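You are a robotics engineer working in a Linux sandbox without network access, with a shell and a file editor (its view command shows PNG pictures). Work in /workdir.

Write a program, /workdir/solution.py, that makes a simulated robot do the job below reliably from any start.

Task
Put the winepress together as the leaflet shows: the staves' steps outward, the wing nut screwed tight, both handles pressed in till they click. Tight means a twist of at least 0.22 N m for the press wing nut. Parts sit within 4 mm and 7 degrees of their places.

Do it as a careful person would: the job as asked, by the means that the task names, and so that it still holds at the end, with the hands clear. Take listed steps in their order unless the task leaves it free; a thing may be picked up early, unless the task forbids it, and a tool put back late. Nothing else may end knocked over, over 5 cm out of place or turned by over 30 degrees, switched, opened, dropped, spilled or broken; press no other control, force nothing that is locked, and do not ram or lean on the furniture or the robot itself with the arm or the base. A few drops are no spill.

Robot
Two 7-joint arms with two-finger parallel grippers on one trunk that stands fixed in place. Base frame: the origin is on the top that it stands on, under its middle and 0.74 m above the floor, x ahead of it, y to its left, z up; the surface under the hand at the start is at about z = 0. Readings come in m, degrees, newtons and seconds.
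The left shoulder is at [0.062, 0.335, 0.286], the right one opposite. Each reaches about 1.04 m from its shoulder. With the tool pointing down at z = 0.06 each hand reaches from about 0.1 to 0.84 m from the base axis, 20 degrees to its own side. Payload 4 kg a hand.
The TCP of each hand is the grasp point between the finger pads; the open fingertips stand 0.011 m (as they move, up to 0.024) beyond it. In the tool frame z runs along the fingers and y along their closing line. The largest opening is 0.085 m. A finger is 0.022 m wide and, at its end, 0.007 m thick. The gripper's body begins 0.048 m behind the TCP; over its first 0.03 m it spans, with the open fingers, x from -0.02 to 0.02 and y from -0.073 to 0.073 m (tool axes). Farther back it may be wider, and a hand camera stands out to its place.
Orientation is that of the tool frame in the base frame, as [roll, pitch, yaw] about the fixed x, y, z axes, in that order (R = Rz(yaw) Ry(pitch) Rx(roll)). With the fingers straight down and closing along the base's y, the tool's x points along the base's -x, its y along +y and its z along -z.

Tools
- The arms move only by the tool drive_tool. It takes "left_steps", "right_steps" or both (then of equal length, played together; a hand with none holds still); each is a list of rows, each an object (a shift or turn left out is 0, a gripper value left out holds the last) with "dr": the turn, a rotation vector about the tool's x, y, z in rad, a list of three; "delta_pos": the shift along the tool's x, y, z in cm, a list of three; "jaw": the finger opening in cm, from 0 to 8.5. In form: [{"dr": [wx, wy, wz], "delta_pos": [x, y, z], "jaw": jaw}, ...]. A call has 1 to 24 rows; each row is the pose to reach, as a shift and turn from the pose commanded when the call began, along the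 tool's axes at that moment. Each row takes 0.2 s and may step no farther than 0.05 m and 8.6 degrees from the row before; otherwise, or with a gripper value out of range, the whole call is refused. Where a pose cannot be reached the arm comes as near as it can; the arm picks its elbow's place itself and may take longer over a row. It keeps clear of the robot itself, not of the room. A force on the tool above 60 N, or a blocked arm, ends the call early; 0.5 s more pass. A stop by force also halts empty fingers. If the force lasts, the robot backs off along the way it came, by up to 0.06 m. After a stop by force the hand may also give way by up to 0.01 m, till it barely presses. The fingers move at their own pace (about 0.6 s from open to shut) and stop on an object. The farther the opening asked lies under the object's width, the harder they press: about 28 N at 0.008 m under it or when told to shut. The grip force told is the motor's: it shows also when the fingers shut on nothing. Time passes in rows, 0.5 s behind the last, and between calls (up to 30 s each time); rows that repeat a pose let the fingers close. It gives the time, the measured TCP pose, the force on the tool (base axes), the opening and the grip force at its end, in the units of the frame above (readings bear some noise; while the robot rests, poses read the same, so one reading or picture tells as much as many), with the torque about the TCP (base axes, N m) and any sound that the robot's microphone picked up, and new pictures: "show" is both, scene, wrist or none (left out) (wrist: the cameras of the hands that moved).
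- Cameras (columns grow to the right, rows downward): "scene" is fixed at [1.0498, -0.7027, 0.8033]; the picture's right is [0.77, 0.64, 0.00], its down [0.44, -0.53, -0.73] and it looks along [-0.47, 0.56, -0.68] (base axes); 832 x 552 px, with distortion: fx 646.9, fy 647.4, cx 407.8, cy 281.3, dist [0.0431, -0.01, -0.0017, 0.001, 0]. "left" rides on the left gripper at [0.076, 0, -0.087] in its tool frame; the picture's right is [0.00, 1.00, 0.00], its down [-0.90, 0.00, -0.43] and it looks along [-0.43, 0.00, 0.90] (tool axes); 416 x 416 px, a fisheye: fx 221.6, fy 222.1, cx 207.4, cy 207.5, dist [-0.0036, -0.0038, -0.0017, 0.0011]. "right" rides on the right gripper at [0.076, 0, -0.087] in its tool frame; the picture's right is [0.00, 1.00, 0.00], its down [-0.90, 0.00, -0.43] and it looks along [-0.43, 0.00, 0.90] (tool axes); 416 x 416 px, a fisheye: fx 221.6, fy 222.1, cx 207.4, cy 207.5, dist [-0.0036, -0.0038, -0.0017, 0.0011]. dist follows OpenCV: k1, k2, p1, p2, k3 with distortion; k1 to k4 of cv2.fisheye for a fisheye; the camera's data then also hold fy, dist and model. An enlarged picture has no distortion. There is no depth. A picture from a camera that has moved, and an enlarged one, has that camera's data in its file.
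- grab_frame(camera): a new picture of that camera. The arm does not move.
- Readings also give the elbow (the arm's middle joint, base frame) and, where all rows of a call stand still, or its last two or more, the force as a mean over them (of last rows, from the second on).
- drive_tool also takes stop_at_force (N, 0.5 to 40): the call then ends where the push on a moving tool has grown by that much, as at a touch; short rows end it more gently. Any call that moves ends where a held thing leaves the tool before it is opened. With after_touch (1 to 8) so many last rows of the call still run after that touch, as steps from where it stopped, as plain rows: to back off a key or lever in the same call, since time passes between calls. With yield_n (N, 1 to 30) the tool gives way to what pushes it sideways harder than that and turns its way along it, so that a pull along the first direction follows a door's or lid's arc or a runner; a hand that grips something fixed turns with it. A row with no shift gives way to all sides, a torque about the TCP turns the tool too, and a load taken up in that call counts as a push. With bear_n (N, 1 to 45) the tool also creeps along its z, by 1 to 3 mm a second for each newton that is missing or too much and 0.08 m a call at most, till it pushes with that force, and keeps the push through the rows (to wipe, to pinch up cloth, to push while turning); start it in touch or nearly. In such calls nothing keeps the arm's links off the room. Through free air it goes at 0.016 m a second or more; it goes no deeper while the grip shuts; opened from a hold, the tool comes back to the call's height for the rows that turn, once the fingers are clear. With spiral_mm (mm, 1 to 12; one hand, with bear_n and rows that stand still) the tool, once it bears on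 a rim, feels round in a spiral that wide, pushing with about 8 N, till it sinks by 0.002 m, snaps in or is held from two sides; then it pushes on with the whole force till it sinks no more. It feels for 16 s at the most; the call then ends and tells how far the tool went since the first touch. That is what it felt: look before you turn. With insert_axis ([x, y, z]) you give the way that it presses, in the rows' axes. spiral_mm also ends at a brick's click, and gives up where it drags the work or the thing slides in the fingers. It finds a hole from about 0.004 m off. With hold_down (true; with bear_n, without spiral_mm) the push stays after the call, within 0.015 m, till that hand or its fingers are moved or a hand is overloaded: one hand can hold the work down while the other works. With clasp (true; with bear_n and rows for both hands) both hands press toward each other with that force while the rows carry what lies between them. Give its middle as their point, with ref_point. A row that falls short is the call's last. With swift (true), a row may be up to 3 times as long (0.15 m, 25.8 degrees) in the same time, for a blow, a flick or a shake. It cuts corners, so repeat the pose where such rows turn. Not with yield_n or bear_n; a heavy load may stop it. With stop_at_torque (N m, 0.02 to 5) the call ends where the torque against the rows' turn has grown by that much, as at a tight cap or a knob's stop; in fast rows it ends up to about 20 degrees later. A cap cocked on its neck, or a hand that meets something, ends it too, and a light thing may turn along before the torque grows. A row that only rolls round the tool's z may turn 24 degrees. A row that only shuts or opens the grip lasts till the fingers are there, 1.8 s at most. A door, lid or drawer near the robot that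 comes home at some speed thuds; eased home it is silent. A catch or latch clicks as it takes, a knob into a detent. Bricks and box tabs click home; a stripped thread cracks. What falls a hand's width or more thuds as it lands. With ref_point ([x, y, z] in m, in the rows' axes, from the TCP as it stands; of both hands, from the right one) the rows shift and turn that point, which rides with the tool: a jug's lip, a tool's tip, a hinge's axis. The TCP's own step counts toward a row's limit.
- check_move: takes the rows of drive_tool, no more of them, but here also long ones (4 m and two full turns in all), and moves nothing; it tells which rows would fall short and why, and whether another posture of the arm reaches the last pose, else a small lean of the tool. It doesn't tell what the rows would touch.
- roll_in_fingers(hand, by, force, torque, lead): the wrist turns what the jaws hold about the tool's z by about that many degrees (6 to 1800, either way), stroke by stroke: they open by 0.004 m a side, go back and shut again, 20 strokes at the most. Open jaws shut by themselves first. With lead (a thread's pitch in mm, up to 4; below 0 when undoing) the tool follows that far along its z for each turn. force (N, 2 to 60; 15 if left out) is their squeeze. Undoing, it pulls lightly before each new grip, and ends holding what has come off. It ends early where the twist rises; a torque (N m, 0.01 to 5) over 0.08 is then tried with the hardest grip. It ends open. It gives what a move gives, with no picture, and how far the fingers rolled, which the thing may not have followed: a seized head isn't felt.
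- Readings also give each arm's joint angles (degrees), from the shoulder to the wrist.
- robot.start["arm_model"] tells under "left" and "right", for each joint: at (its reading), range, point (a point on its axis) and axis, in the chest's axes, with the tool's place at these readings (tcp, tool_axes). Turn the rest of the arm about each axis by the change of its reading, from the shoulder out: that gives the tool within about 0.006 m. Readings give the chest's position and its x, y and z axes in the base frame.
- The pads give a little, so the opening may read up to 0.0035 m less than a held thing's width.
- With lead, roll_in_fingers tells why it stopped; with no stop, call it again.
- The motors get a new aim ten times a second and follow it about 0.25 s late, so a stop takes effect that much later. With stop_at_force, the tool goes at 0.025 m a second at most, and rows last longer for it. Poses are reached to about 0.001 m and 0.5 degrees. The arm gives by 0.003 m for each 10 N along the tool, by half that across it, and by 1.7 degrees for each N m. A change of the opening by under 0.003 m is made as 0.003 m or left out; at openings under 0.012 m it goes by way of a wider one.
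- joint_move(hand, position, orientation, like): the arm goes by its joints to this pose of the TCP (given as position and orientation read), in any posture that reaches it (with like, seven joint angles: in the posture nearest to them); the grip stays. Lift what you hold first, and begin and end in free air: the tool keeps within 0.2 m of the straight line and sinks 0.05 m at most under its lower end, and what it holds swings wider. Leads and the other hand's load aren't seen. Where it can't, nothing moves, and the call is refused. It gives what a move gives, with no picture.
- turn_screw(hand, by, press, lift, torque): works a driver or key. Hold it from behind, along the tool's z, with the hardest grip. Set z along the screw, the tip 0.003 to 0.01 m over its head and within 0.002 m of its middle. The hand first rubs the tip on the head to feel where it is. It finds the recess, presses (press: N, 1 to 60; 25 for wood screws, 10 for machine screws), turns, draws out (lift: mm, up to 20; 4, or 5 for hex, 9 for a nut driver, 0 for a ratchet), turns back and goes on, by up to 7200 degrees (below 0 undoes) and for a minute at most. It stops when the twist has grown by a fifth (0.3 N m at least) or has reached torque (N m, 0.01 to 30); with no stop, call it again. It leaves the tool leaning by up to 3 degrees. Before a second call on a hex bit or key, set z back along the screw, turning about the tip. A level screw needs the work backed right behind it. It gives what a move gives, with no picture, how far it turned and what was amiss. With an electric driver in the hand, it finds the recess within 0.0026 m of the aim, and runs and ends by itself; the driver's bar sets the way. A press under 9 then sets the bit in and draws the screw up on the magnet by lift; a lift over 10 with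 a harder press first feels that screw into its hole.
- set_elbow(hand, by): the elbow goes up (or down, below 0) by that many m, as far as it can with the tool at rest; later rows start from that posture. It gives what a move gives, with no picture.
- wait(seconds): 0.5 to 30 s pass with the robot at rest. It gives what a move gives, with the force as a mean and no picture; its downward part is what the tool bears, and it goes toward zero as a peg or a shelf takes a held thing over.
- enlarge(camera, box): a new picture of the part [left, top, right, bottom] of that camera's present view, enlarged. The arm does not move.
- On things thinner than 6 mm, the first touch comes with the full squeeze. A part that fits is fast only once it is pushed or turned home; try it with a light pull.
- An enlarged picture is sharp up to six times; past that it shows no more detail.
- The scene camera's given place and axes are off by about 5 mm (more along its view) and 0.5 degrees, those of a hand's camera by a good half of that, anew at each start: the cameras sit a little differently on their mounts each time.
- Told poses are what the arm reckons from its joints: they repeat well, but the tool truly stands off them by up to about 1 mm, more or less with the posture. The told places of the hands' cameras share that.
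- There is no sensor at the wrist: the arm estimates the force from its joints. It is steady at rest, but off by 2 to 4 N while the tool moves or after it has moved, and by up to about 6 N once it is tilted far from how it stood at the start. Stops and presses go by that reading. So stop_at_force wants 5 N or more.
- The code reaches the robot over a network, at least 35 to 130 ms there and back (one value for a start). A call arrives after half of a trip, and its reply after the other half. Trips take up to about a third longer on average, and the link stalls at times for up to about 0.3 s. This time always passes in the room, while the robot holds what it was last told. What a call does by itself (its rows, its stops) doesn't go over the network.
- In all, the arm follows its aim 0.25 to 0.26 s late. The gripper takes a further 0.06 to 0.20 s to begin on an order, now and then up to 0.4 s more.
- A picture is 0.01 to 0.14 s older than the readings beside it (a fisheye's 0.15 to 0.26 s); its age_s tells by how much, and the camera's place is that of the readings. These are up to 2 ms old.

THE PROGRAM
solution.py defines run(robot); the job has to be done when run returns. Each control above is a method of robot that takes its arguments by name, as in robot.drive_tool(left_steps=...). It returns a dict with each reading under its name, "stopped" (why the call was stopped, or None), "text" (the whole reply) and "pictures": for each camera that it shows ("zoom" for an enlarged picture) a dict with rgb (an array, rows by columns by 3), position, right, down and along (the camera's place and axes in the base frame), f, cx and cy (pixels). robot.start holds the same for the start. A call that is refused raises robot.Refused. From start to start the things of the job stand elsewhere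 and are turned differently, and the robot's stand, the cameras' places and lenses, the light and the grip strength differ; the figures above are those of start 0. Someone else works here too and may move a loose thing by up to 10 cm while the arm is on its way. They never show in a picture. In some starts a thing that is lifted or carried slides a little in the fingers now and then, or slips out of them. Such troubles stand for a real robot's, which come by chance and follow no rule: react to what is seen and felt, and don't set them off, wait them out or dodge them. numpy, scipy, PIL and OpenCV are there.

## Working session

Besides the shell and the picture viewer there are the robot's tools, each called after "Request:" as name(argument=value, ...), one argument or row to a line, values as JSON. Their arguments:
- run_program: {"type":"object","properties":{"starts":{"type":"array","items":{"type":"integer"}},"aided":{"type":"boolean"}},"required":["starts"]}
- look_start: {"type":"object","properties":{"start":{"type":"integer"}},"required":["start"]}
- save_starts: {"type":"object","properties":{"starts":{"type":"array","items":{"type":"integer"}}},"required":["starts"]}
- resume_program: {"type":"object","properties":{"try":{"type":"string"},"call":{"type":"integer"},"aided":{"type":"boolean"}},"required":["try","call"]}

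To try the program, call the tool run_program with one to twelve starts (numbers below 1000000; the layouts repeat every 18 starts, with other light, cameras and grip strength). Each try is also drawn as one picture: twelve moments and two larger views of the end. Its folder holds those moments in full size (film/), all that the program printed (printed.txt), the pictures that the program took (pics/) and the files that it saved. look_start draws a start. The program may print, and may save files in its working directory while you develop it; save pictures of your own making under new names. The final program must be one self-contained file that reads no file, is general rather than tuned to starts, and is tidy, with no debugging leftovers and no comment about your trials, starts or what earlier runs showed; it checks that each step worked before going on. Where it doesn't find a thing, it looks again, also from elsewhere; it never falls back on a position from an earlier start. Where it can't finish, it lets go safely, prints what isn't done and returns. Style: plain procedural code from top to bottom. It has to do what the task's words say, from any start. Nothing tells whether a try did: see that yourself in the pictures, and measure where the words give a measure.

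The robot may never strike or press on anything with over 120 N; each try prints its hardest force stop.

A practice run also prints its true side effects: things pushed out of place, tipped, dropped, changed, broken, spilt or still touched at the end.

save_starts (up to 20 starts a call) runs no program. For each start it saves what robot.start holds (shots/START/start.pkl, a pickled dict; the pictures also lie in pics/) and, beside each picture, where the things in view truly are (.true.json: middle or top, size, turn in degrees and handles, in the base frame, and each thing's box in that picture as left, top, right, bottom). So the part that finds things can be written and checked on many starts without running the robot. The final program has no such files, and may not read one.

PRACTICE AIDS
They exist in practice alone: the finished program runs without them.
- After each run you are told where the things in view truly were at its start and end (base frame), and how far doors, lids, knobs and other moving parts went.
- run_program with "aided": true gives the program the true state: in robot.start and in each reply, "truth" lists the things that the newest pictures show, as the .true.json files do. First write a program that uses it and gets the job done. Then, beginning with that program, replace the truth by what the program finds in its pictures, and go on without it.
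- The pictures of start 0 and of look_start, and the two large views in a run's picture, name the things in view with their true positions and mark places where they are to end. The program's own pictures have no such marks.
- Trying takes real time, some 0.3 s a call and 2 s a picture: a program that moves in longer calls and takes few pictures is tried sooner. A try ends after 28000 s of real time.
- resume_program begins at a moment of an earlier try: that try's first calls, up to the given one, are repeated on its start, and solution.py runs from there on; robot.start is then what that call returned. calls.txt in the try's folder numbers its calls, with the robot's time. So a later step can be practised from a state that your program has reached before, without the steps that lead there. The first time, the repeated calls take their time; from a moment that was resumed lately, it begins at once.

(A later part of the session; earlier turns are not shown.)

```bash
cd /workdir; cat dev/d_fit.py dev/e_arm.py
```

```text
# ---------------------------------------------------------------- pictures and edge fitting

MOUNT = {}
FINE = (3 * MM, 2 * MM, 1.2 * MM)


def make_view(picture, camera, solids=()):
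    """A picture with its camera's data; solids are the robot's parts that may be in the way."""
    u, _, vt = np.linalg.svd(np.column_stack([picture['right'], picture['down'], picture['along']]))
    image = cv2.GaussianBlur(np.asarray(picture['rgb'], np.float32), (0, 0), 0.7)
    return dict(camera=camera, told=frame(picture['position'], u @ vt), nudge=np.zeros(6), image=image,
                f=np.array([picture['f'], picture.get('fy', picture['f'])]),
                c=np.array([picture['cx'], picture['cy']]), lens=picture.get('model'),
                dist=picture.get('dist'), solids=list(solids))


def small_move(twist):
    return frame(twist[:3], turn(twist[3:]))


def camera_pose(view):
    return view['told'] @ small_move(MOUNT[view['camera']]['offset'] + view['nudge'])


def pixels(view, points):
    """Pixel places of points given in the camera's frame."""
    x, y, z = points[..., 0], points[..., 1], np.maximum(points[..., 2], 1e-4)
    k = view['dist']
    if view['lens'] == 'fisheye':
        r = np.maximum(np.hypot(x, y), 1e-9)
        a = np.arctan2(r, points[..., 2])
        s = a * a
        gain = a * (1 + s * (k[0] + s * (k[1] + s * (k[2] + s * k[3])))) / r
        x, y = x * gain, y * gain
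    else:
        x, y = x / z, y / z
        if view['lens']:
            s = np.minimum(x * x + y * y, 1.2)
            gain = 1 + s * (k[0] + s * (k[1] + s * k[4]))
            x, y = (x * gain + 2 * k[2] * x * y + k[3] * (s + 2 * x * x),
                    y * gain + k[2] * (s + 2 * y * y) + 2 * k[3] * x * y)
    return np.stack([x, y], -1) * view['f'] + view['c']


def project(view, points):
    return pixels(view, carry(inverse(camera_pose(view)), points))


def in_picture(view, uv, margin=3):
    height, width = view['image'].shape[:2]
    inside = ((uv >= margin) & (uv <= np.array([width, height]) - 1 - margin)).all(-1)
    if view['lens'] == 'fisheye':
        inside &= np.linalg.norm(uv - view['c'], axis=-1) < 1.02 * view['f'][0]
    return inside


def sample(image, uv):
    return cv2.remap(image, uv.astype(np.float32), None, cv2.INTER_LINEAR, borderMode=cv2.BORDER_REPLICATE)


def seen_edges(view, body, others):
    """The body's edge samples that this view can show, in the body's own frame."""
    eye = camera_pose(view)[:3, 3]
    own_eye = carry(inverse(body['pose']), eye)
    edges = outline(body['model'], own_eye)
    sight = unit(edges[:, :3] - own_eye)
    points = carry(body['pose'], edges[:, :3])
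    keep = in_picture(view, project(view, points)) & (np.abs((sight * edges[:, 3:]).sum(1)) < 0.95)
    edges, points = edges[keep], points[keep]
    keep = ~hidden(edges[:, :3], own_eye, body['model']['solids'])
    keep &= ~hidden(points, eye, view['solids'], 0.0)
    for other in others:
        if other is not body:
            back = inverse(other['pose'])
            keep &= ~hidden(carry(back, points), carry(back, eye), other['model']['solids'])
    return edges[keep]


def match_edges(view, pose, edges, reach):
    """Looks across each edge sample, up to reach, for the picture's edge.

    Gives each sample's place, the direction it was searched in (camera axes), how far off the
    edge was found, and how clear it is (0 to 1).
    """
    relative = inverse(camera_pose(view)) @ pose
    points = carry(relative, edges[:, :3])
    uv = pixels(view, points)
    slopes = np.stack([pixels(view, points + 1e-5 * axis) - uv for axis in (X, Y, Z)], -1) / 1e-5
    tangent = unit(np.einsum('nij,nj->ni', slopes, edges[:, 3:] @ relative[:3, :3].T))
    normal = tangent[:, ::-1] * (1, -1)
    across = np.einsum('ni,nij->nj', normal, slopes)
    scale = np.linalg.norm(across, axis=1)
    span = np.maximum(reach * scale, 2.0)
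    steps = int(np.clip(np.ceil(np.median(span)), 4, 24))
    pitch = span / steps
    offsets = np.arange(-steps - 3, steps + 4)[None] * pitch[:, None]
    places = uv[:, None] + offsets[..., None] * normal[:, None]
    spread = np.clip(0.5 * MM * scale, 0.7, 2.0)[:, None, None] * tangent[:, None]
    strips = [sample(view['image'], places + k * spread) for k in (-2, -1, 0, 1, 2)]
    profile = np.mean(strips, 0)
    light = profile[:, 2:-2].mean(-1) + 40
    wide = (profile[:, 4:] - profile[:, :-4] + profile[:, 3:-1] - profile[:, 1:-3]) / 6
    strength = np.linalg.norm(wide, axis=-1) / np.minimum(pitch, 1)[:, None] / light
    lengthwise = np.linalg.norm(strips[3] - strips[1], axis=-1)[:, 2:-2] / light
    lengthwise /= 2 * np.linalg.norm(spread, axis=-1)
    before, here, after = strength[:, :-2], strength[:, 1:-1], strength[:, 2:]
    clear = np.maximum(here - 0.7 * lengthwise[:, 1:-1] - 0.004, 0) * ((here >= before) & (here > after))
    clear = clear / (clear + 0.02)
    merit = clear * (here / here.max(1, keepdims=True).clip(1e-9)) ** 0.3
    merit *= np.exp(-0.8 * (np.arange(-steps, steps + 1) / steps) ** 2)
    row, best = np.arange(len(uv)), merit.argmax(1)
    a, b, c = before[row, best], here[row, best], after[row, best]
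    fraction = np.clip(0.5 * (a - c) / np.minimum(a - 2 * b + c, -1e-9), -0.5, 0.5)
    miss = (best - steps + fraction) * pitch / scale
    return points, across / scale[:, None], miss, clear[row, best], scale


def make_body(model, pose, freedom=None):
    """A model at a pose; freedom is its spread (shift and turn, base axes), None if it is fixed."""
    return dict(model=model, pose=np.array(pose, float), freedom=freedom)


def fit(views, bodies, reaches, others=(), cameras=(), nudged=False):
    """Moves the free bodies, and the mounts of the named cameras, till edges and pictures agree.

    With nudged, each view may also move by as much as an arm misjudges its own pose. Each body
    gets its support: the share of its visible edges that the pictures show.
    """
    free = [b for b in bodies if b['freedom'] is not None]
    starts = [b['pose'].copy() for b in free]
    size = 6 * (len(free) + len(cameras) + len(views) * nudged)
    column = {id(b): 6 * k for k, b in enumerate(free)}
    column.update({c: 6 * (len(free) + k) for k, c in enumerate(cameras)})
    if nudged:
        column.update({id(v): 6 * (len(free) + len(cameras) + k) for k, v in enumerate(views)})
    everything = list(bodies) + [o for o in others if not any(o is b for b in bodies)]
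    normal = np.eye(size)
    for reach in reaches:
        pairs = [(v, b, seen_edges(v, b, everything)) for v in views for b in bodies]
        pairs = [pair for pair in pairs if len(pair[2]) >= 4]
        for _ in range(2):
            prior, offset = np.zeros((size, size)), np.zeros(size)
            for body, start in zip(free, starts):
                at = slice(column[id(body)], column[id(body)] + 6)
                spread = np.asarray(body['freedom'], float)
                prior[at, at] = np.diag(spread ** -2.0) if spread.ndim == 1 else np.linalg.inv(spread)
                offset[at] = np.r_[body['pose'][:3, 3] - start[:3, 3], turn_vector(body['pose'] @ inverse(start))]
            for camera in cameras:
                at = slice(column[camera], column[camera] + 6)
                prior[at, at] = np.diag(MOUNT[camera]['spread'] ** -2.0)
                offset[at] = MOUNT[camera]['offset']
            for view in views if nudged else ():
                at = slice(column[id(view)], column[id(view)] + 6)
                prior[at, at] = np.diag(np.repeat([0.3 * MM, 0.05 * DEG], 3) ** -2.0)
                offset[at] = view['nudge']
            rows, misses, weights, widths = [np.zeros((0, size))], [[]], [[]], [[]]
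            for view, body, edges in pairs:
                points, across, miss, clear, scale = match_edges(view, body['pose'], edges, reach)
                block = np.zeros((len(miss), size))
                if id(body) in column:
                    eye = camera_pose(view)
                    way = across @ eye[:3, :3].T
                    lever = carry(eye, points) - body['pose'][:3, 3]
                    block[:, column[id(body)]:][:, :6] = np.hstack([way, np.cross(lever, way)])
                for key in (view['camera'], id(view)):
                    if key in column:
                        block[:, column[key]:][:, :6] = -np.hstack([across, np.cross(points, across)])
                noise = np.hypot(np.hypot(0.2 * MM, 0.4 / scale), 0.1 * reach)
                rows.append(block)
                misses.append(miss)
                weights.append(clear / noise ** 2 * min(1, 60 / len(miss)))
                widths.append(np.hypot(noise, 0.25 * reach))
            rows, misses, weights, widths = map(np.concatenate, (rows, misses, weights, widths))
            step = np.zeros(size)
            for loose in (3, 2, 1, 1) if size else ():
                trust = weights / (1 + ((misses - rows @ step) / (widths * loose)) ** 2) ** 1.5
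                normal = prior + rows.T @ (rows * trust[:, None])
                step = np.linalg.solve(normal, rows.T @ (trust * misses) - prior @ offset)
            for body in free:
                move = step[column[id(body)]:][:6]
                body['pose'] = frame(body['pose'][:3, 3] + move[:3], turn(move[3:]) @ body['pose'][:3, :3])
            for camera in cameras:
                MOUNT[camera]['offset'] = MOUNT[camera]['offset'] + step[column[camera]:][:6]
            for view in views if nudged else ():
                view['nudge'] = view['nudge'] + step[column[id(view)]:][:6]
    spread = np.sqrt(np.abs(np.diag(np.linalg.inv(normal)))) if size else None
    for body in bodies:
        body['support'], body['shown'] = support(views, body, everything)
        if id(body) in column:
            body['doubt'] = spread[column[id(body)]:][:6]


def support(views, body, others=()):
    """The share of a body's visible edges that lie on edges of the pictures, and their number."""
    votes = []
    for view in views:
        edges = seen_edges(view, body, others)
        if len(edges) >= 4:
            _, _, miss, clear, scale = match_edges(view, body['pose'], edges, 1.2 * MM)
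            votes.extend(np.minimum(2 * clear, 1) * (np.abs(miss) < np.maximum(0.8 * MM, 1 / scale)))
    return (float(np.mean(votes)) if votes else 0.0), len(votes)


def reset_mounts():
    for camera, shift, angle in (('left', 3, 0.35), ('right', 3, 0.35), ('scene', 8, 0.6)):
        MOUNT[camera] = dict(offset=np.zeros(6), spread=np.repeat([shift * MM, angle * DEG], 3))


# ---------------------------------------------------------------- arms

HANDS = ('left', 'right')
CAMERAS = HANDS + ('scene',)
UPPER_ARM, FOREARM = 0.4208, 0.3143
DOWN = np.diag([1.0, -1.0, -1.0])
LINK = {}
READ = {}
ARM = {}
LENS = {}
TINT = {}
UNTOUCHED = {}
WORLD = []
FITTED = []
MISTAKEN = []
BOTCHED = []
EMPTIED = set()
HEARD = set()


class Trouble(Exception):
    """A step did not work out."""


class Lost(Exception):
    """The job cannot be finished."""


def other(hand):
    return HANDS[1 - HANDS.index(hand)]


def hand_for(point):
    return 'left' if point[1] > 0 else 'right'


def tool(hand):
    angles = READ[hand + '_orientation']
    return frame(READ[hand + '_position'], Rotation.from_euler('xyz', angles, degrees=True).as_matrix())


def opening(hand):
    return READ[hand + '_opening']


def force(hand):
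    return np.array(READ[hand + '_force'], float)


def act(control, **arguments):
    """Calls one of the robot's controls and keeps the readings and the held parts' poses up to date."""
    reply = getattr(LINK['robot'], control)(**arguments)
    READ.update(reply)
    for line_of_text in reply['text'].splitlines():
        if line_of_text.startswith('heard'):
            HEARD.update(re.findall('[a-z]+', line_of_text))
    for hand in HANDS:
        if ARM[hand]['held']:
            ARM[hand]['held']['pose'] = tool(hand) @ ARM[hand]['grip']
    return reply


def connect(robot):
    for store in (LINK, READ, TINT, UNTOUCHED, WORLD, FITTED, MISTAKEN, BOTCHED, EMPTIED, HEARD):
        store.clear()
    LINK['robot'] = robot
    READ.update(robot.start)
    reset_mounts()
    for camera, picture in robot.start['pictures'].items():
        LENS[camera] = make_view(picture, camera)
    for hand in HANDS:
        shoulder = np.array(robot.start['arm_model'][hand]['point'][1]) + READ['chest position']
        ARM[hand] = dict(aim=tool(hand), held=None, grip=None, shoulder=shoulder,
                         eye=inverse(tool(hand)) @ LENS[hand]['told'])


def pointing(position, yaw, lean=(0, 0, 0)):
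    """A tool pose: fingers down, the camera on the side given by yaw, then leaned by a turn vector."""
    return frame(position, turn(lean) @ turn(Z * yaw) @ DOWN)


def wrist_of(pose):
    return pose[:3, 3] - 0.3095 * pose[:3, 2]


def bearing(hand, pose):
    return heading(wrist_of(pose) - ARM[hand]['shoulder'])


def yaw_and_lean(hand, pose):
    """The inverse of pointing, with the yaw that lies within the last joint's range."""
    lean = swing(-Z, pose[:3, 2])
    ahead = bearing(hand, pose)
    return ahead + wrap(heading(lean.T @ pose[:3, 0]) - ahead), turn_vector(lean)


def posture(hand, pose):
    """The joint angles (degrees) that reach a pose with the elbow up, and the arm's stretch."""
    span = wrist_of(pose) - ARM[hand]['shoulder']
    stretch, upper, fore = np.linalg.norm(span), UPPER_ARM, FOREARM
    elbow = np.arccos(np.clip((stretch ** 2 - upper ** 2 - fore ** 2) / (2 * upper * fore), -1, 1))
    shoulder = angle_between(span, Z) - np.arctan2(fore * np.sin(elbow), upper + fore * np.cos(elbow))
    local = (turn(Z * heading(span)) @ turn(Y * (shoulder + elbow))).T @ pose[:3, :3]
    twist, bend = heading(local[:, 2]), angle_between(local[:, 2], Z)
    roll = wrap(heading((turn(Z * twist) @ turn(Y * bend)).T @ local[:, 0]) - np.pi)
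    side = np.sign(ARM[hand]['shoulder'][1])
    return np.array([-side * heading(span), shoulder, 0, elbow, side * twist, bend, side * roll]) / DEG, stretch


def strain(hand, pose):
    """How awkward a pose is for the arm: 0 is easy, 1 or more is out of reach."""
    angles, stretch = posture(hand, pose)
    return max(0, (stretch - 0.66) / 0.058, (0.31 - stretch) / 0.06, (angles[5] - 100) / 14, (28 - angles[5]) / 20,
               (abs(angles[4]) - 50) / 50, (abs(angles[6]) - 110) / 50)


def eased(hand, pose):
    """The pose, with the tool leaned away from the shoulder or toward it as far as the arm needs to reach it."""
    axis = DEG * level(bearing(hand, pose) - np.pi / 2)
    for _ in range(40):
        stretch = distance(wrist_of(pose), ARM[hand]['shoulder'])
        if 0.255 < stretch < 0.72:
            break
        pose = frame(pose[:3, 3], turn(axis * np.sign(stretch - 0.5)) @ pose[:3, :3])
    return pose


def between(hand, start, goal, step=0.04, swivel=7.3 * DEG):
    """Poses along the straight way from start to goal, the goal included."""
    (yaw0, lean0), (yaw1, lean1) = yaw_and_lean(hand, start), yaw_and_lean(hand, goal)
    angle = abs(yaw1 - yaw0) + distance(lean0, lean1)
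    count = int(max(1, np.ceil(distance(start[:3, 3], goal[:3, 3]) / step), np.ceil(angle / swivel)))
    return [pointing(start[:3, 3] + s * (goal[:3, 3] - start[:3, 3]), yaw0 + s * (yaw1 - yaw0),
                     lean0 + s * (lean1 - lean0)) for s in np.arange(1, count + 1) / count]


def rows_to(hand, poses):
    steps = [inverse(ARM[hand]['aim']) @ pose for pose in poses]
    return [dict(delta_pos=(100 * s[:3, 3]).tolist(), dr=turn_vector(s).tolist()) for s in steps]


def drive(hand, poses, jaw=None, **options):
    """Drives through the poses, in as many calls as it takes; gives the last reply."""
    arm = ARM[hand]
    while True:
        batch, poses = poses[:24], poses[24:]
        rows = rows_to(hand, batch)
        if jaw is not None:
            rows[0]['jaw'] = float(np.clip(100 * jaw, 0, 8.5))
        reply = act('drive_tool', **{hand + '_steps': rows}, **options)
        arm['aim'] = tool(hand) if reply['stopped'] or 'bear_n' in options else batch[-1]
        if arm['held'] and (opening(hand) < arm['width'] - 5 * MM or 'left the tool' in str(reply['stopped'])):
            lost, arm['held'] = arm['held'], None
            forget(lost)
            LINK['lost'] = middle_of(lost)
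            set_jaw(hand, arm['width'] + 6 * MM)
            raise Trouble(f'the {NAME[lost["kind"]]} slipped out of the fingers')
        if reply['stopped'] or not poses:
            return reply


def settle(hand):
    """In free air the tool stands where it was told to, so its reading mends the reckoned aim."""
    miss = inverse(ARM[hand]['aim']) @ tool(hand)
    far = np.linalg.norm(miss[:3, 3]) > 1.5 * MM or np.linalg.norm(turn_vector(miss)) > 0.8 * DEG
    share = 1.0 if far else 0.3
    ARM[hand]['aim'] = ARM[hand]['aim'] @ frame(share * miss[:3, 3], turn(share * turn_vector(miss)))


def go(hand, *goals, jaw=None, step=0.04):
    """Moves through free air along straight lines."""
    poses, start = [], ARM[hand]['aim']
    if jaw is None and all(np.allclose(goal, start, atol=0.2 * MM) for goal in goals):
        return
    for goal in goals:
        poses += between(hand, start, goal, step)
        start = goal
    reply = drive(hand, poses + poses[-1:], jaw)
    settle(hand)
    if reply['stopped']:
        raise Trouble(f'the {hand} arm was stopped: {reply["stopped"]}')


def set_jaw(hand, jaw):
    drive(hand, [ARM[hand]['aim']], jaw)


def swing_to(hand, pose):
    """Goes to a pose high over the table by the joints, into the elbow-up posture."""
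    angles = Rotation.from_matrix(pose[:3, :3]).as_euler('xyz', degrees=True)
    act('joint_move', hand=hand, position=pose[:3, 3].tolist(), orientation=angles.tolist(),
        like=posture(hand, pose)[0].tolist())
    ARM[hand]['aim'] = tool(hand)


def home(hand):
    return pointing((0.46, np.sign(ARM[hand]['shoulder'][1]) * 0.32, 0.41), 0)


def aside(hand):
    """Where a hand waits while the other one works on its side of the table."""
    side = np.sign(ARM[hand]['shoulder'][1])
    return pointing((0.33, side * 0.6, 0.41), side * 45 * DEG)


def rise():
    """Takes both hands from wherever they start up and over to their homes."""
    for hand in HANDS:
        drive(hand, [shifted(tool(hand), Z * share * (0.42 - tool(hand)[2, 3])) for share in np.arange(1, 6) / 5])
    for hand in HANDS:
        swing_to(hand, home(hand))


# ---------------------------------------------------------------- looking

def eye_of(camera, pose=None):
    """A camera's told pose, now or with its hand at the given pose."""
    if camera == 'scene':
        return LENS[camera]['told']
    return (tool(camera) if pose is None else pose) @ ARM[camera]['eye']


def aiming(hand, target, yaw, tilt, away):
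    """The tool pose from which the hand's camera has the target in the middle of its picture."""
    pose = pointing((0, 0, 0), yaw, tilt * level(yaw + np.pi / 2))
    return shifted(pose, target - carry(eye_of(hand, pose), Z * away))


def robot_solids(camera):
    solids = []
    for hand in HANDS:
        boxes = hand_boxes(opening(hand))
        solids += placed(boxes[:11] if hand == camera else boxes, tool(hand))
        joints = [ARM[hand]['shoulder'], np.array(READ[hand + '_elbow']), wrist_of(tool(hand))]
        for a, b in zip(joints[:-1], joints[1:]):
            solids.append(drum(50, -40, distance(a, b) / MM + 40, frame(a, swing(Z, b - a)), 8))
    return solids


def look(camera, points=None, margin=10 * MM):
    """A new view: the camera's whole picture, or the part around the points, enlarged."""
    if points is None:
        picture = act('grab_frame', camera=camera)['pictures'][camera]
        return make_view(picture, camera, robot_solids(camera))
    lens = dict(LENS[camera], told=eye_of(camera))
    around = np.vstack([np.atleast_2d(points) + s * margin * axis for axis in lens['told'][:3, :2].T for s in (1, -1)])
    uv, size = project(lens, around), np.array(lens['image'].shape[1::-1])
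    low, high = np.clip(uv.min(0), 0, size), np.clip(uv.max(0), 0, size)
    half = np.minimum(max((high - low).max() / 2, 30), size / 2)
    middle = np.clip((low + high) / 2, half, size - half)
    picture = act('enlarge', camera=camera, box=[int(v) for v in np.r_[middle - half, middle + half]])['pictures']['zoom']
    return make_view(picture, camera, robot_solids(camera))


def extent(body):
    """Points that span a body, in the base frame."""
    return carry(body['pose'], body['model']['edges'][::3, :3])
```

```bash
cd /workdir; cat dev/f_find.py
```

```text
# ---------------------------------------------------------------- searching the table

WAYS = 8
TILE = 0.2
LAYER = 16 * MM
TILES = [np.array([x, y, 0]) for x in (0.3, 0.5, 0.7) for y in (-0.7, -0.5, -0.3, -0.1, 0.1, 0.3, 0.5)]
FLAT = np.array([5 * MM, 5 * MM, 1e-5, 1e-4, 1e-4, 0.2])
LOOSE = np.array([4 * MM, 4 * MM, 3 * MM, 0.1, 0.1, 0.2])
KIT = dict(stave=10, wide=1, narrow=1, plate=1, block=2, collar=1, nut=1, handle=2)

# The ways a part can rest: its pitch, its roll about its own z, and the range and step of its yaw, in degrees.
USUAL = dict(stave=[(0, 0, 360, 15)], wide=[(0, 0, 180, 5)], narrow=[(0, 0, 180, 5)], plate=[(0, 0, 1, 1)],
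             block=[(0, 0, 90, 10)], collar=[(0, 0, 1, 1)], nut=[(0, 0, 180, 6), (15, 0, 360, 8)],
             handle=[(0, 0, 1, 1), (84, 0, 360, 10)])
FALLEN = dict(stave=[(95, 0, 360, 5), (90, 90, 360, 5), (90, 180, 360, 5), (90, 270, 360, 5)],
              block=[(90, 0, 180, 10)], collar=[(90, 0, 180, 10)], handle=[(65, 0, 360, 10), (103, 0, 360, 10)])
PROPPED = {kind: [(pitch, roll, 360, step) for pitch in range(7, most, 7) for roll in rolls]
           for kind, most, rolls, step in (
               ('stave', 160, (0, 90, 180, 270), 6), ('wide', 50, (0,), 12), ('narrow', 50, (0,), 12),
               ('plate', 50, (0,), 15), ('block', 90, (0, 45), 12), ('collar', 90, (0,), 20),
               ('nut', 45, (0, 45, 90, 135), 8), ('handle', 150, (0,), 10))}
# Turns about a part's own x and z, in degrees, after which it looks much the same.
TWINS = dict(stave=[(flip, roll) for flip in (0, 180) for roll in (0, 90, 180, 270)], handle=[(0, 0), (180, 0)])
# What a part may lie on: the table, a mat, the rack's holders, the stand's rim and its sockets.
FLOORS = (0, MAT_TOP, MAT_TOP + 10 * MM, 48.4 * MM, SOCKET_TOP)


def edge_maps(view, scale):
    """For each of a few directions, how much more edge a pixel has than its surroundings."""
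    image = cv2.GaussianBlur(view['image'], (0, 0), max(0.4, 0.5 * MM * scale))
    light = image.mean(-1, keepdims=True) + 40
    gx, gy = (cv2.Sobel(image, cv2.CV_32F, k, 1 - k) / 8 / light for k in (1, 0))
    xx, yy, xy = (gx * gx).sum(-1), (gy * gy).sum(-1), (gx * gy).sum(-1)
    strength = np.sqrt(np.hypot(xx - yy, 2 * xy))
    strength = strength ** 2 / (strength ** 2 + 0.025 ** 2)
    way = 0.5 * np.arctan2(2 * xy, xx - yy) + np.pi / 2
    maps = []
    for k in range(WAYS):
        response = strength * np.cos(way - k * np.pi / WAYS) ** 8
        maps.append(cv2.GaussianBlur(response, (0, 0), max(0.6, 1.0 * MM * scale))
                    - cv2.GaussianBlur(response, (0, 0), max(3, 7 * MM * scale)))
    return np.array(maps, np.float32)


def edge_ways(view, points, tangents):
    """Which of the edge maps belongs to each edge sample."""
    along = project(view, points + MM * tangents) - project(view, points)
    return np.round(np.arctan2(along[:, 1], along[:, 0]) * WAYS / np.pi).astype(int) % WAYS


def lay_out(view, middle, grid, margin):
    """Prepares a view for matching round middle: its edge maps, to be laid on level planes."""
    scale = view['f'][0] / distance(camera_pose(view)[:3, 3], middle)
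    pad = int(margin / grid)
    count = int(TILE / grid) + 1
    steps = (np.arange(count + 2 * pad) - pad - (count - 1) / 2) * grid
    plane = middle + np.stack(np.broadcast_arrays(steps[:, None], steps[None], 0.0), -1)
    return dict(view=view, maps=edge_maps(view, scale), plane=plane, pad=pad, count=count, grid=grid,
                middle=middle, layers={})


def layer(sheet, height):
    key = round(height / MM)
    if key not in sheet['layers']:
        view = sheet['view']
        uv = project(view, sheet['plane'] + Z * height)
        inside = in_picture(view, uv)
        u, v = np.moveaxis(np.round(uv).astype(int) * inside[..., None], -1, 0)
        sheet['layers'][key] = sheet['maps'][:, v, u] * inside
    return sheet['layers'][key]


def match_over_tile(sheet, model, pose, floors):
    """How well a model, turned and raised as pose says, matches at each place of the tile."""
    view, count = sheet['view'], sheet['count']
    pose, eye = shifted(pose, sheet['middle']), camera_pose(view)[:3, 3]
    own_eye = carry(inverse(pose), eye)
    edges = outline(model, own_eye)
    edges = edges[np.random.RandomState(0).permutation(len(edges))[:220]]
    edges = edges[~hidden(edges[:, :3], own_eye, model['solids'])][:110]
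    points, tangents = carry(pose, edges[:, :3]), edges[:, 3:] @ pose[:3, :3].T
    ways = edge_ways(view, points, tangents)
    weights = np.linalg.norm(np.cross(unit(points - eye), tangents), axis=1).astype(np.float32)
    heights = np.round(points[:, 2] / LAYER) * LAYER
    points = eye + (points - eye) * ((heights - eye[2]) / (points[:, 2] - eye[2]))[:, None]
    cells = np.round((points - sheet['middle'])[:, :2] / sheet['grid']).astype(int) + sheet['pad']
    total = np.zeros((len(floors), count, count), np.float32)
    for (i, j), height, way, weight in zip(cells, heights, ways, weights):
        if weight > 0.4 and 0 <= min(i, j) and max(i, j) <= 2 * sheet['pad']:
            for score, floor in zip(total, floors):
                score += layer(sheet, height + floor)[way, i:i + count, j:j + count]
    return total / max(np.sum(weights > 0.4), 12)


def match_poses(sheets, model, poses, floors):
    return np.array([np.mean([match_over_tile(s, model, pose, floors) for s in sheets], 0) for pose in poses])


def guesses(sheets, model, poses, floors, most):
    """The best few places of a model in a tile, as pairs of score and pose."""
    scores, sheet = match_poses(sheets, model, poses, floors), sheets[0]
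    scores = scores.reshape(-1, *scores.shape[2:])
    best = scores.max(0)
    peaks = np.argwhere(best >= cv2.dilate(best, np.ones((9, 9))))
    found = []
    for i, j in sorted(peaks, key=lambda p: -best[p[0], p[1]])[:most]:
        which, floor = divmod(scores[:, i, j].argmax(), len(floors))
        place = sheet['plane'][i + sheet['pad'], j + sheet['pad']] + Z * floors[floor]
        found.append((best[i, j], shifted(poses[which], place)))
    return found


def spins(stop, step, start=0):
    """Turns about z, in degrees, as poses."""
    return [upright((0, 0, 0), yaw * DEG) for yaw in np.arange(start, stop, step)]


def resting(kind, pitch, roll):
    """The pose of a part that lies on a level top over the origin, pitched and rolled by so many degrees."""
    pose, model = frame(rotation=turn(Y * pitch * DEG) @ turn(Z * roll * DEG)), MODEL[kind]
    return shifted(pose, -np.r_[carry(pose, model['middle'])[:2], carry(pose, model['points'])[:, 2].min()])


def new_body(kind, pose, freedom=None):
    return dict(make_body(MODEL[kind], pose, freedom), kind=kind)


def known(*kinds):
    return [body for body in WORLD if body['kind'] in kinds]


def fitted(kind):
    """The poses, in the stand's frame, of the parts of this kind that are in place."""
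    return [pose for name, pose in FITTED if name == kind]


def the_stand():
    return known('stand')[0]


def forget(body):
    WORLD[:] = [b for b in WORLD if b is not body]


def all_but(*bodies):
    return [b for b in WORLD if not any(b is body for body in bodies)]


def points_of(body):
    return carry(body['pose'], body['model']['points'])


def middle_of(body):
    return carry(body['pose'], body['model']['middle'])


def inner_points(body):
    return carry(body['pose'], np.vstack([solid['middle'] + share * solid['reach'][:, None] * solid['normals']
                                          for solid in body['model']['solids'] for share in (0.3, 0.7)]))


def raised_solids(body):
    """A body's solids in the base frame; of a mat, only what stands on it."""
    return placed(body['model']['solids'][body['kind'] in ('mat', 'rack'):], body['pose'])


def overlapping(body):
    """Whether a body stands where a known thing already is."""
    for rival in WORLD:
        apart = distance(middle_of(body), middle_of(rival))
        if apart < body['model']['radius'] + rival['model']['radius']:
            depth = min(gap(points_of(rival), raised_solids(body), 0.0),
                        gap(np.vstack([points_of(body), inner_points(body)]), raised_solids(rival), 0.0))
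            if depth < -4 * MM or (apart < 12 * MM and rival['kind'] in KIT):
                return True
    return False


def slant_of(body):
    """How far a part leans from the nearest of its usual ways to rest."""
    return min(abs(tilt_of(body['pose']) - rest[0] * DEG) for rest in USUAL[body['kind']])


def askew(body):
    """Whether a part lies in none of its usual ways, or on top of something."""
    return slant_of(body) > 8 * DEG or headroom(points_of(body), -2 * MM) > 6 * MM


def merit(views, body):
    """How sure it is that a body is there: its support, less where little of it can be seen."""
    share, count = support(views, body, known('stand', 'leaflet', 'tub', *KIT))
    whole = len(views) * (len(body['model']['edges']) + 2 * len(body['model']['turned']))
    return share * min(1, count / (0.35 * whole))


def colours(views, body):
    """The colours that each view shows at a body's inner points; not a number where something is in the way."""
    points, found = inner_points(body), []
    solids = [solid for rival in all_but(body) for solid in raised_solids(rival)]
    for view in views:
        uv = project(view, points)
        seen = in_picture(view, uv) & ~hidden(points, camera_pose(view)[:3, 3], view['solids'] + solids)
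        found.append(np.where(seen[:, None], sample(view['image'], uv[None])[0] + 10, np.nan))
    return np.reshape(found, (-1, 3))


def tint(views, body):
    """The shares of red, green and blue that the views show on a body."""
    found = np.vstack([colours(views, body), np.ones(3)])
    return np.nanmedian(found / found.sum(1, keepdims=True), 0)


def novelty(views, body):
    """How much a body's place looks different from what the same cameras showed before anything was touched."""
    views = [view for view in views if np.allclose(view['told'][:3, 3], UNTOUCHED[view['camera']]['told'][:3, 3], atol=0.01)]
    change = np.abs(np.log(colours(views, body) / colours([UNTOUCHED[view['camera']] for view in views], body)))
    return np.nanmedian(np.r_[change.max(1), 1.0])


def plausible(views, body):
    """Whether a body stands free, has the colour that such a part had in the hand and, if it fell, is new there."""
    kind = body['kind']
    if overlapping(body) or headroom(points_of(body), -2 * MM) < -12 * MM:
        return False
    if kind in TINT and distance(tint(views, body), TINT[kind]) > 0.11:
        return False
    return 'lost' not in LINK or slant_of(body) < 20 * DEG or novelty(views, body) > 0.1


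def match_stand(stand, views):
    """Sets the stand where the views show it; gives the place that each view by itself would choose."""
    sheets = [lay_out(view, stand['pose'][:3, 3], 1.5 * MM, 0.2) for view in views]
    poses = spins(36, 3)
    peaks = [match_poses([sheet], stand['model'], poses, [0]).max((1, 2, 3)) for sheet in sheets]
    pose = poses[np.sum(peaks, 0).argmax()]
    places = [guesses([sheet], stand['model'], [pose], [0], 1)[0][1][:3, 3] for sheet in sheets]
    stand['pose'] = shifted(pose, np.median(places, 0))
    return places


def face_spout(stand, views):
    """Turns the stand by whole sockets till its spout is where the views show it."""
    spout = frame((0, -92 * MM, 38 * MM), turn(X * 90 * DEG))
    turns = [dict(stand, pose=stand['pose'] @ spin) for spin in spins(360, 36)]
    stand['pose'] = max(turns, key=lambda s: support(views, new_body('spout', s['pose'] @ spout), [s])[0]
                        + 3 * support(views, s)[0])['pose']


def find_furnishings(views):
    """The mats, the leaflet and the tub, from each camera's whole picture."""
    found = {kind: [] for kind in ('mat', 'rack', 'leaflet', 'tub')}
    for middle in TILES:
        sheets = [lay_out(views[camera], middle, 4 * MM, 0.36) for camera in (hand_for(middle), 'scene')]
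        for kind in found:
            found[kind] += guesses(sheets, MODEL[kind], spins(13, 2, -12), [0], 2)
    for kind, places in found.items():
        before = known(kind)
        WORLD[:] = all_but(*before)
        bodies = [new_body(kind, pose, FLAT) for _, pose in sorted(places, key=lambda p: -p[0])[:5]]
        for body in bodies:
            fit(list(views.values()), [body], [8 * MM, 5 * MM, 3 * MM], WORLD)
        others = known('stand', *found)
        bodies = [b for b in bodies if all(distance(middle_of(b), middle_of(m)) > 0.15 for m in others)]
        bodies = before + [b for b in bodies if b['support'] > 0.4]
        if bodies:
            WORLD.append(max(bodies, key=lambda b: support(list(views.values()), b, WORLD)[0]))


def candidates(views, middle, kinds, rests):
    """Parts of these kinds that may lie in the tile round middle, in any of the rests, fitted to the views."""
    sheets = [lay_out(view, middle, 2 * MM, 0.11) for view in views]
    floors = FLOORS if FALLEN in rests else FLOORS[:2]
    found = []
    for kind in kinds:
        bodies = []
        for pitch, roll, period, step in [rest for table in rests for rest in table.get(kind, [])]:
            poses = [spin @ resting(kind, pitch, roll) for spin in spins(period, step)]
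            bodies += [dict(new_body(kind, pose, LOOSE), views=views, score=score)
                       for score, pose in guesses(sheets, MODEL[kind], poses, floors, 4 + kinds[kind]) if score > 0.07]
        bodies = [body for body in sorted(bodies, key=lambda b: -b['score']) if plausible(views, body)]
        for body in bodies[:30]:
            fit(views, [body], FINE, WORLD)
            if body['support'] > 0.45 and plausible(views, body):
                find_lugs(views, body)
                found.append(body)
    return found


def missing():
    counts = {kind: count - len(known(kind)) - len(fitted(kind)) for kind, count in KIT.items()}
    return {kind: count for kind, count in counts.items() if count > 0}


def doubts(body):
    """How often a close look has failed to show such a part at this place."""
    return sum(kind == body['kind'] and distance(place, middle_of(body)) < 0.02 for kind, place in MISTAKEN)


def admit(found, least):
    """Adds the most convincing candidates to the known things, as far as such parts are missing."""
    for body in found:
        body['merit'] = merit(body['views'], body) + body['score'] - 0.3 * max(0, doubts(body) - 1)
    for body in sorted(found, key=lambda b: -b['merit']):
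        if body['merit'] > least and body['kind'] in missing() and not overlapping(body):
            WORLD.append(body)


def spot_stand(stand, views):
    """Sets the stand roughly where whole pictures show it."""
    found = []
    for middle in TILES:
        if abs(middle[1]) < 0.35:
            sheets = [lay_out(view, middle, 4 * MM, 0.24) for view in views]
            found += guesses(sheets, stand['model'], spins(36, 12), [0], 1)
    stand['pose'] = max(found, key=lambda guess: guess[0])[1]


def calibrate():
    """Finds the stand, and from views all round it, how the cameras sit on their mounts."""
    stand = new_body('stand', frame(), FLAT)
    for _ in range(3):
        reset_mounts()
        spot_stand(stand, [look(camera) for camera in CAMERAS])
        views = [look(camera, extent(stand), 20 * MM) for camera in CAMERAS]
        middle = stand['pose'][:3, 3] + 0.07 * Z
        for hand in HANDS:
            for yaw, tilt in ((-80, 0), (0, -15), (0, 15), (80, 0)):
                yaw = bearing(hand, pointing(middle, 0)) + yaw * DEG
                go(hand, eased(hand, aiming(hand, middle, yaw, tilt * DEG, 0.3)))
                views.append(look(hand, extent(stand)))
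            go(hand, home(hand))
        for view, place in zip(views, match_stand(stand, views)):
            view['nudge'][:3] = (stand['pose'][:3, 3] - place).clip(-0.02, 0.02) @ view['told'][:3, :3]
        fit(views, [stand], [3 * MM, 3 * MM, 2 * MM, 1.2 * MM, 1.2 * MM], cameras=CAMERAS, nudged=True)
        if min(support([view], stand)[0] for view in views) > 0.5:
            face_spout(stand, views)
            WORLD.append(stand)
            return
    raise Trouble('the stand was not found')


def find_press():
    """With the hands at home, finds the stand and what is built on it again."""
    stand = the_stand()
    for attempt in range(3):
        trial = dict(stand, freedom=FLAT)
        if attempt:
            spot_stand(trial, [look(camera) for camera in CAMERAS])
        views = [look(camera, extent(trial), 20 * MM) for camera in CAMERAS]
        if attempt:
            match_stand(trial, views)
        fit(views, [trial], [3 * MM, 2 * MM, 1.2 * MM], all_but(stand), nudged=True)
        if attempt:
            face_spout(trial, views)
        if trial['support'] > 0.55:
            return move_press(trial['pose'])
    raise Trouble('the stand is not to be seen')


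def move_press(pose):
    """Notes a new pose of the stand; a part that rides on it goes along."""
    stand = the_stand()
    for body in WORLD:
        if 'seat' in body:
            body['pose'] = pose @ inverse(stand['pose']) @ body['pose']
    stand['pose'] = pose


def tile_views(middle):
    corners = [middle + (i * half, j * half, z) for half, z in ((0.14, 0), (0.1, 0.11))
               for i in (1, -1) for j in (1, -1)]
    return [look(camera, corners, 0) for camera in (hand_for(middle), 'scene')]


def survey():
    """Finds the furnishings and the loose parts; a holder of the rack counts as full till it is known to be empty."""
    WORLD[:] = [body for body in WORLD if body['kind'] not in KIT or body['pose'][2, 3] > 0.03]
    views = {camera: look(camera) for camera in CAMERAS}
    if not UNTOUCHED:
        UNTOUCHED.update(views)
    find_furnishings(views)
    for rack in known('rack'):
        WORLD.extend(dict(new_body('stave', rack['pose'] @ frame((x * MM, y * MM, MAT_TOP))), holder=(x, y))
                     for x, y in HOLDERS if (x, y) not in EMPTIED)
    found = []
    for mat in known('rack', 'mat'):
        for middle in carry(mat['pose'], [(x, y, 0) for x in (-0.115, 0.085) for y in (-0.1, 0.1)]):
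            found += candidates(tile_views(middle), middle, missing(), [USUAL])
    admit(found, 0.7)


def best_candidates(views, middle, kind, rests):
    """The two most convincing candidates of a kind that lie apart in a tile, each fitted closely."""
    best = []
    for body in sorted(candidates(views, middle, {kind: 1}, rests), key=lambda b: -merit(views, b) - b['score']):
        if len(best) < 2 and all(distance(middle_of(body), middle_of(rival)) > 0.02 for rival in best):
            best.append(body)
    return [twin for twin in (best_twin(views, body) for body in best) if plausible(views, twin)]


def search_tiles(kind, tiles, side, rests):
    """Looks for a part from home or, given a side in degrees, from above each tile; tells whether one was found."""
    found, count = [], len(known(kind))
    for middle in tiles:
        if side is None:
            withdraw()
        else:
            hand = hand_for(middle)
            yaw = bearing(hand, pointing(middle, 0)) + side * DEG
            travel(hand, eased(hand, aiming(hand, middle, yaw, -20 * DEG * (side == 0), 0.42)))
        found += best_candidates(tile_views(middle), middle, kind, rests)
        admit(found, 1.0)
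        if len(known(kind)) > count:
            return True
    admit(found, 0.8)
    return len(known(kind)) > count


def search(kind):
    """Looks for a missing part round where it was lost and, unless another like it is at hand, all over the table."""
    place = LINK.get('lost', the_stand()['pose'][:3, 3]) * (1, 1, 0)
    near = [place] + [place + (x, y, 0) for x in (-0.1, 0.1) for y in (-0.1, 0.1)]
    table = sorted(TILES, key=lambda middle: distance(middle, place))
    flat, any_way = [USUAL, FALLEN], [USUAL, FALLEN, PROPPED]
    if search_tiles(kind, near, None, flat) or search_tiles(kind, near, None, any_way) or known(kind):
        return
    for tiles, side, rests in ((table, None, flat), (near, 0, any_way), (table, 0, flat),
                               (near, 70, any_way), (near, -70, any_way), (table, None, any_way)):
        if search_tiles(kind, tiles, side, rests):
            return
    raise Lost(f'the {NAME[kind]} was not found')


def headroom(points, margin):
    """How far the lowest of the points is above the table, or above a mat that is widened by margin."""
    floor = np.zeros(len(points))
    for mat in known('mat', 'rack'):
        size = mat['model']['solids'][0]['reach'][:2] + margin
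        floor[(np.abs(carry(inverse(mat['pose']), points)[:, :2]) < size).all(1)] = MAT_TOP
    return (points[:, 2] - floor).min()


def evidence(body):
    """How many edges speak for a fit, less those against it; so steps that show outweigh a stave's smooth side."""
    return body['shown'] * (2 * body['support'] - 1)


def refit(views, body, poses, freedom, reaches=(5 * MM, 3 * MM, 2 * MM, 1.2 * MM)):
    """A copy of the body at the best fit to the views that comes of any of these first guesses."""
    trials = [dict(body, pose=pose, freedom=freedom) for pose in poses]
    for trial in trials:
        fit(views, [trial], reaches, all_but(body))
    return max(trials, key=evidence)


def lattice(a, b):
    """Shifts that cover the parallelogram from -a - b to a + b closely."""
    s, t = (np.linspace(-1, 1, 1 + 2 * round(np.linalg.norm(side) / (1.25 * MM))) for side in (a, b))
    return (s[:, None, None] * a + t[:, None] * b).reshape(-1, 3)


def turned_about(point, vector, pose):
    return shifted(frame(rotation=turn(vector)) @ shifted(pose, -point), point)


def likeliest(views, body, poses, shifts):
    """Of the poses, each moved by each of the shifts, the three distinct ones that meet the views' edges best."""
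    scores = np.zeros((len(poses), len(shifts)))
    for view in views:
        maps = edge_maps(view, view['f'][0] / distance(camera_pose(view)[:3, 3], middle_of(body)))
        for row, pose in zip(scores, poses):
            edges = seen_edges(view, dict(body, pose=pose), all_but(body))
            points = carry(pose, edges[:, :3])
            uv = project(view, points + shifts[:, None])
            inside = in_picture(view, uv)
            u, v = np.moveaxis(np.round(uv).astype(int) * inside[..., None], -1, 0)
            ways = edge_ways(view, points, edges[:, 3:] @ pose[:3, :3].T)
            row += (maps[ways, v, u] * inside).sum(1) / (len(edges) + 20)
    found, points = [], body['model']['points']
    for k in np.argsort(-scores, axis=None)[:300]:
        pose = shifted(poses[k // len(shifts)], shifts[k % len(shifts)])
        if len(found) < 3 and all(np.abs(carry(pose, points) - carry(p, points)).max() > 3 * MM for p in found):
            found.append(pose)
    return found


def find_lugs(views, body):
    """Turns a hoop about its own axis till its lugs are where the views show them."""
    if body['kind'] in ('wide', 'narrow'):
        poses = likeliest(views, body, [body['pose'] @ spin for spin in spins(180, 2)], np.zeros((1, 3)))
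        body.update(refit(views, body, poses, body['freedom'], FINE))


def grounded(view, body, poses):
    """One view tells little of a part's distance, so it is fitted resting on what is under it; gives the best fit."""
    variants = [(pose, LOOSE * (1, 1, 0.05, 1, 1, 1), 0.0) for pose in poses]
    variants += [(upright(pose[:3, 3], yaw_of(pose)), FLAT, 0.06) for pose in poses if tilt_of(pose) < 12 * DEG]
    trials = []
    for pose, freedom, bonus in variants:
        ray = carry(pose, body['model']['middle']) - camera_pose(view)[:3, 3]
        over = headroom(carry(pose, body['model']['points']), -2 * MM)
        if abs(over) < 10 * MM:
            pose = shifted(pose, -over * ray / ray[2])
        trial = refit([view], body, [pose], freedom, FINE)
        find_lugs([view], trial)
        trials.append((merit([view], trial) + bonus - 0.15 * (abs(over) >= 10 * MM), trial))
    return max(trials, key=lambda rated: rated[0])[1]


def sight(hand, body):
    """Mends the pose of a part that rests in a usual way from one close look; tells whether that shows it."""
    view, fits = look(hand, extent(body), 20 * MM), []
    forget(body)
    for flip in (0, 180) if body['kind'] in TWINS else (0,):
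        poses = [turned_about(middle_of(body), Z * (flip + yaw) * DEG, body['pose']) for yaw in (0, -12, -8, -4, 4, 8, 12)]
        fits.append(grounded(view, body, poses[:1] + likeliest([view], body, poses, lattice(10 * MM * X, 10 * MM * Y))))
    fits = [trial for trial in fits if merit([view], trial) > 0.78]
    if fits:
        body['pose'] = max(fits, key=evidence)['pose']
    WORLD.append(body)
    return bool(fits)


def best_twin(views, body):
    """The best fit to the views near a body's pose, or near one that looks much the same."""
    x, y, z = body['pose'][:3, :3].T
    shifts = np.vstack([lattice(20 * MM * z, 5 * MM * x) + k * 2.5 * MM * y for k in range(-2, 3)])
    middle, poses = middle_of(body), []
    for flip, roll in TWINS.get(body['kind'], [(0, 0)]):
        twin = turned_about(middle, x * flip * DEG, turned_about(middle, z * roll * DEG, body['pose']))
        leaned = [turned_about(middle, (a * x + b * y) * DEG, twin) for a in range(-8, 9, 4) for b in range(-8, 9, 4)]
        poses += likeliest(views, body, leaned, shifts)[:1]
    best = refit(views, body, [body['pose']] + poses, LOOSE * (1, 1, 1, 2, 2, 1))
    find_lugs(views, best)
    return best


def study(body):
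    """Mends the pose of a part that lies askew or has been moved, from close looks from three sides."""
    hand, views = hand_for(middle_of(body)), []
    for side in (-70, 0, 70):
        yaw = bearing(hand, pointing(middle_of(body), 0)) + side * DEG
        travel(hand, lookout(hand, body, yaw), 0.04)
        views.append(look(hand, extent(body), 30 * MM))
    forget(body)
    best = best_twin(views, body)
    if merit(views, best) < 0.83:
        rivals = best_candidates(views, middle_of(body) * (1, 1, 0), body['kind'], [USUAL, FALLEN, PROPPED])
        best = max([best] + rivals, key=lambda trial: (merit(views, trial) > 0.78, evidence(trial)))
    if merit(views, best) < (0.66 if doubts(body) else 0.78):
        LINK['lost'] = middle_of(body)
        MISTAKEN.append((body['kind'], middle_of(body)))
        EMPTIED.add(body.get('holder'))
        raise Trouble(f'the {NAME[body["kind"]]} is not where it was seen')
    body['pose'] = best['pose']
    WORLD.append(body)
```

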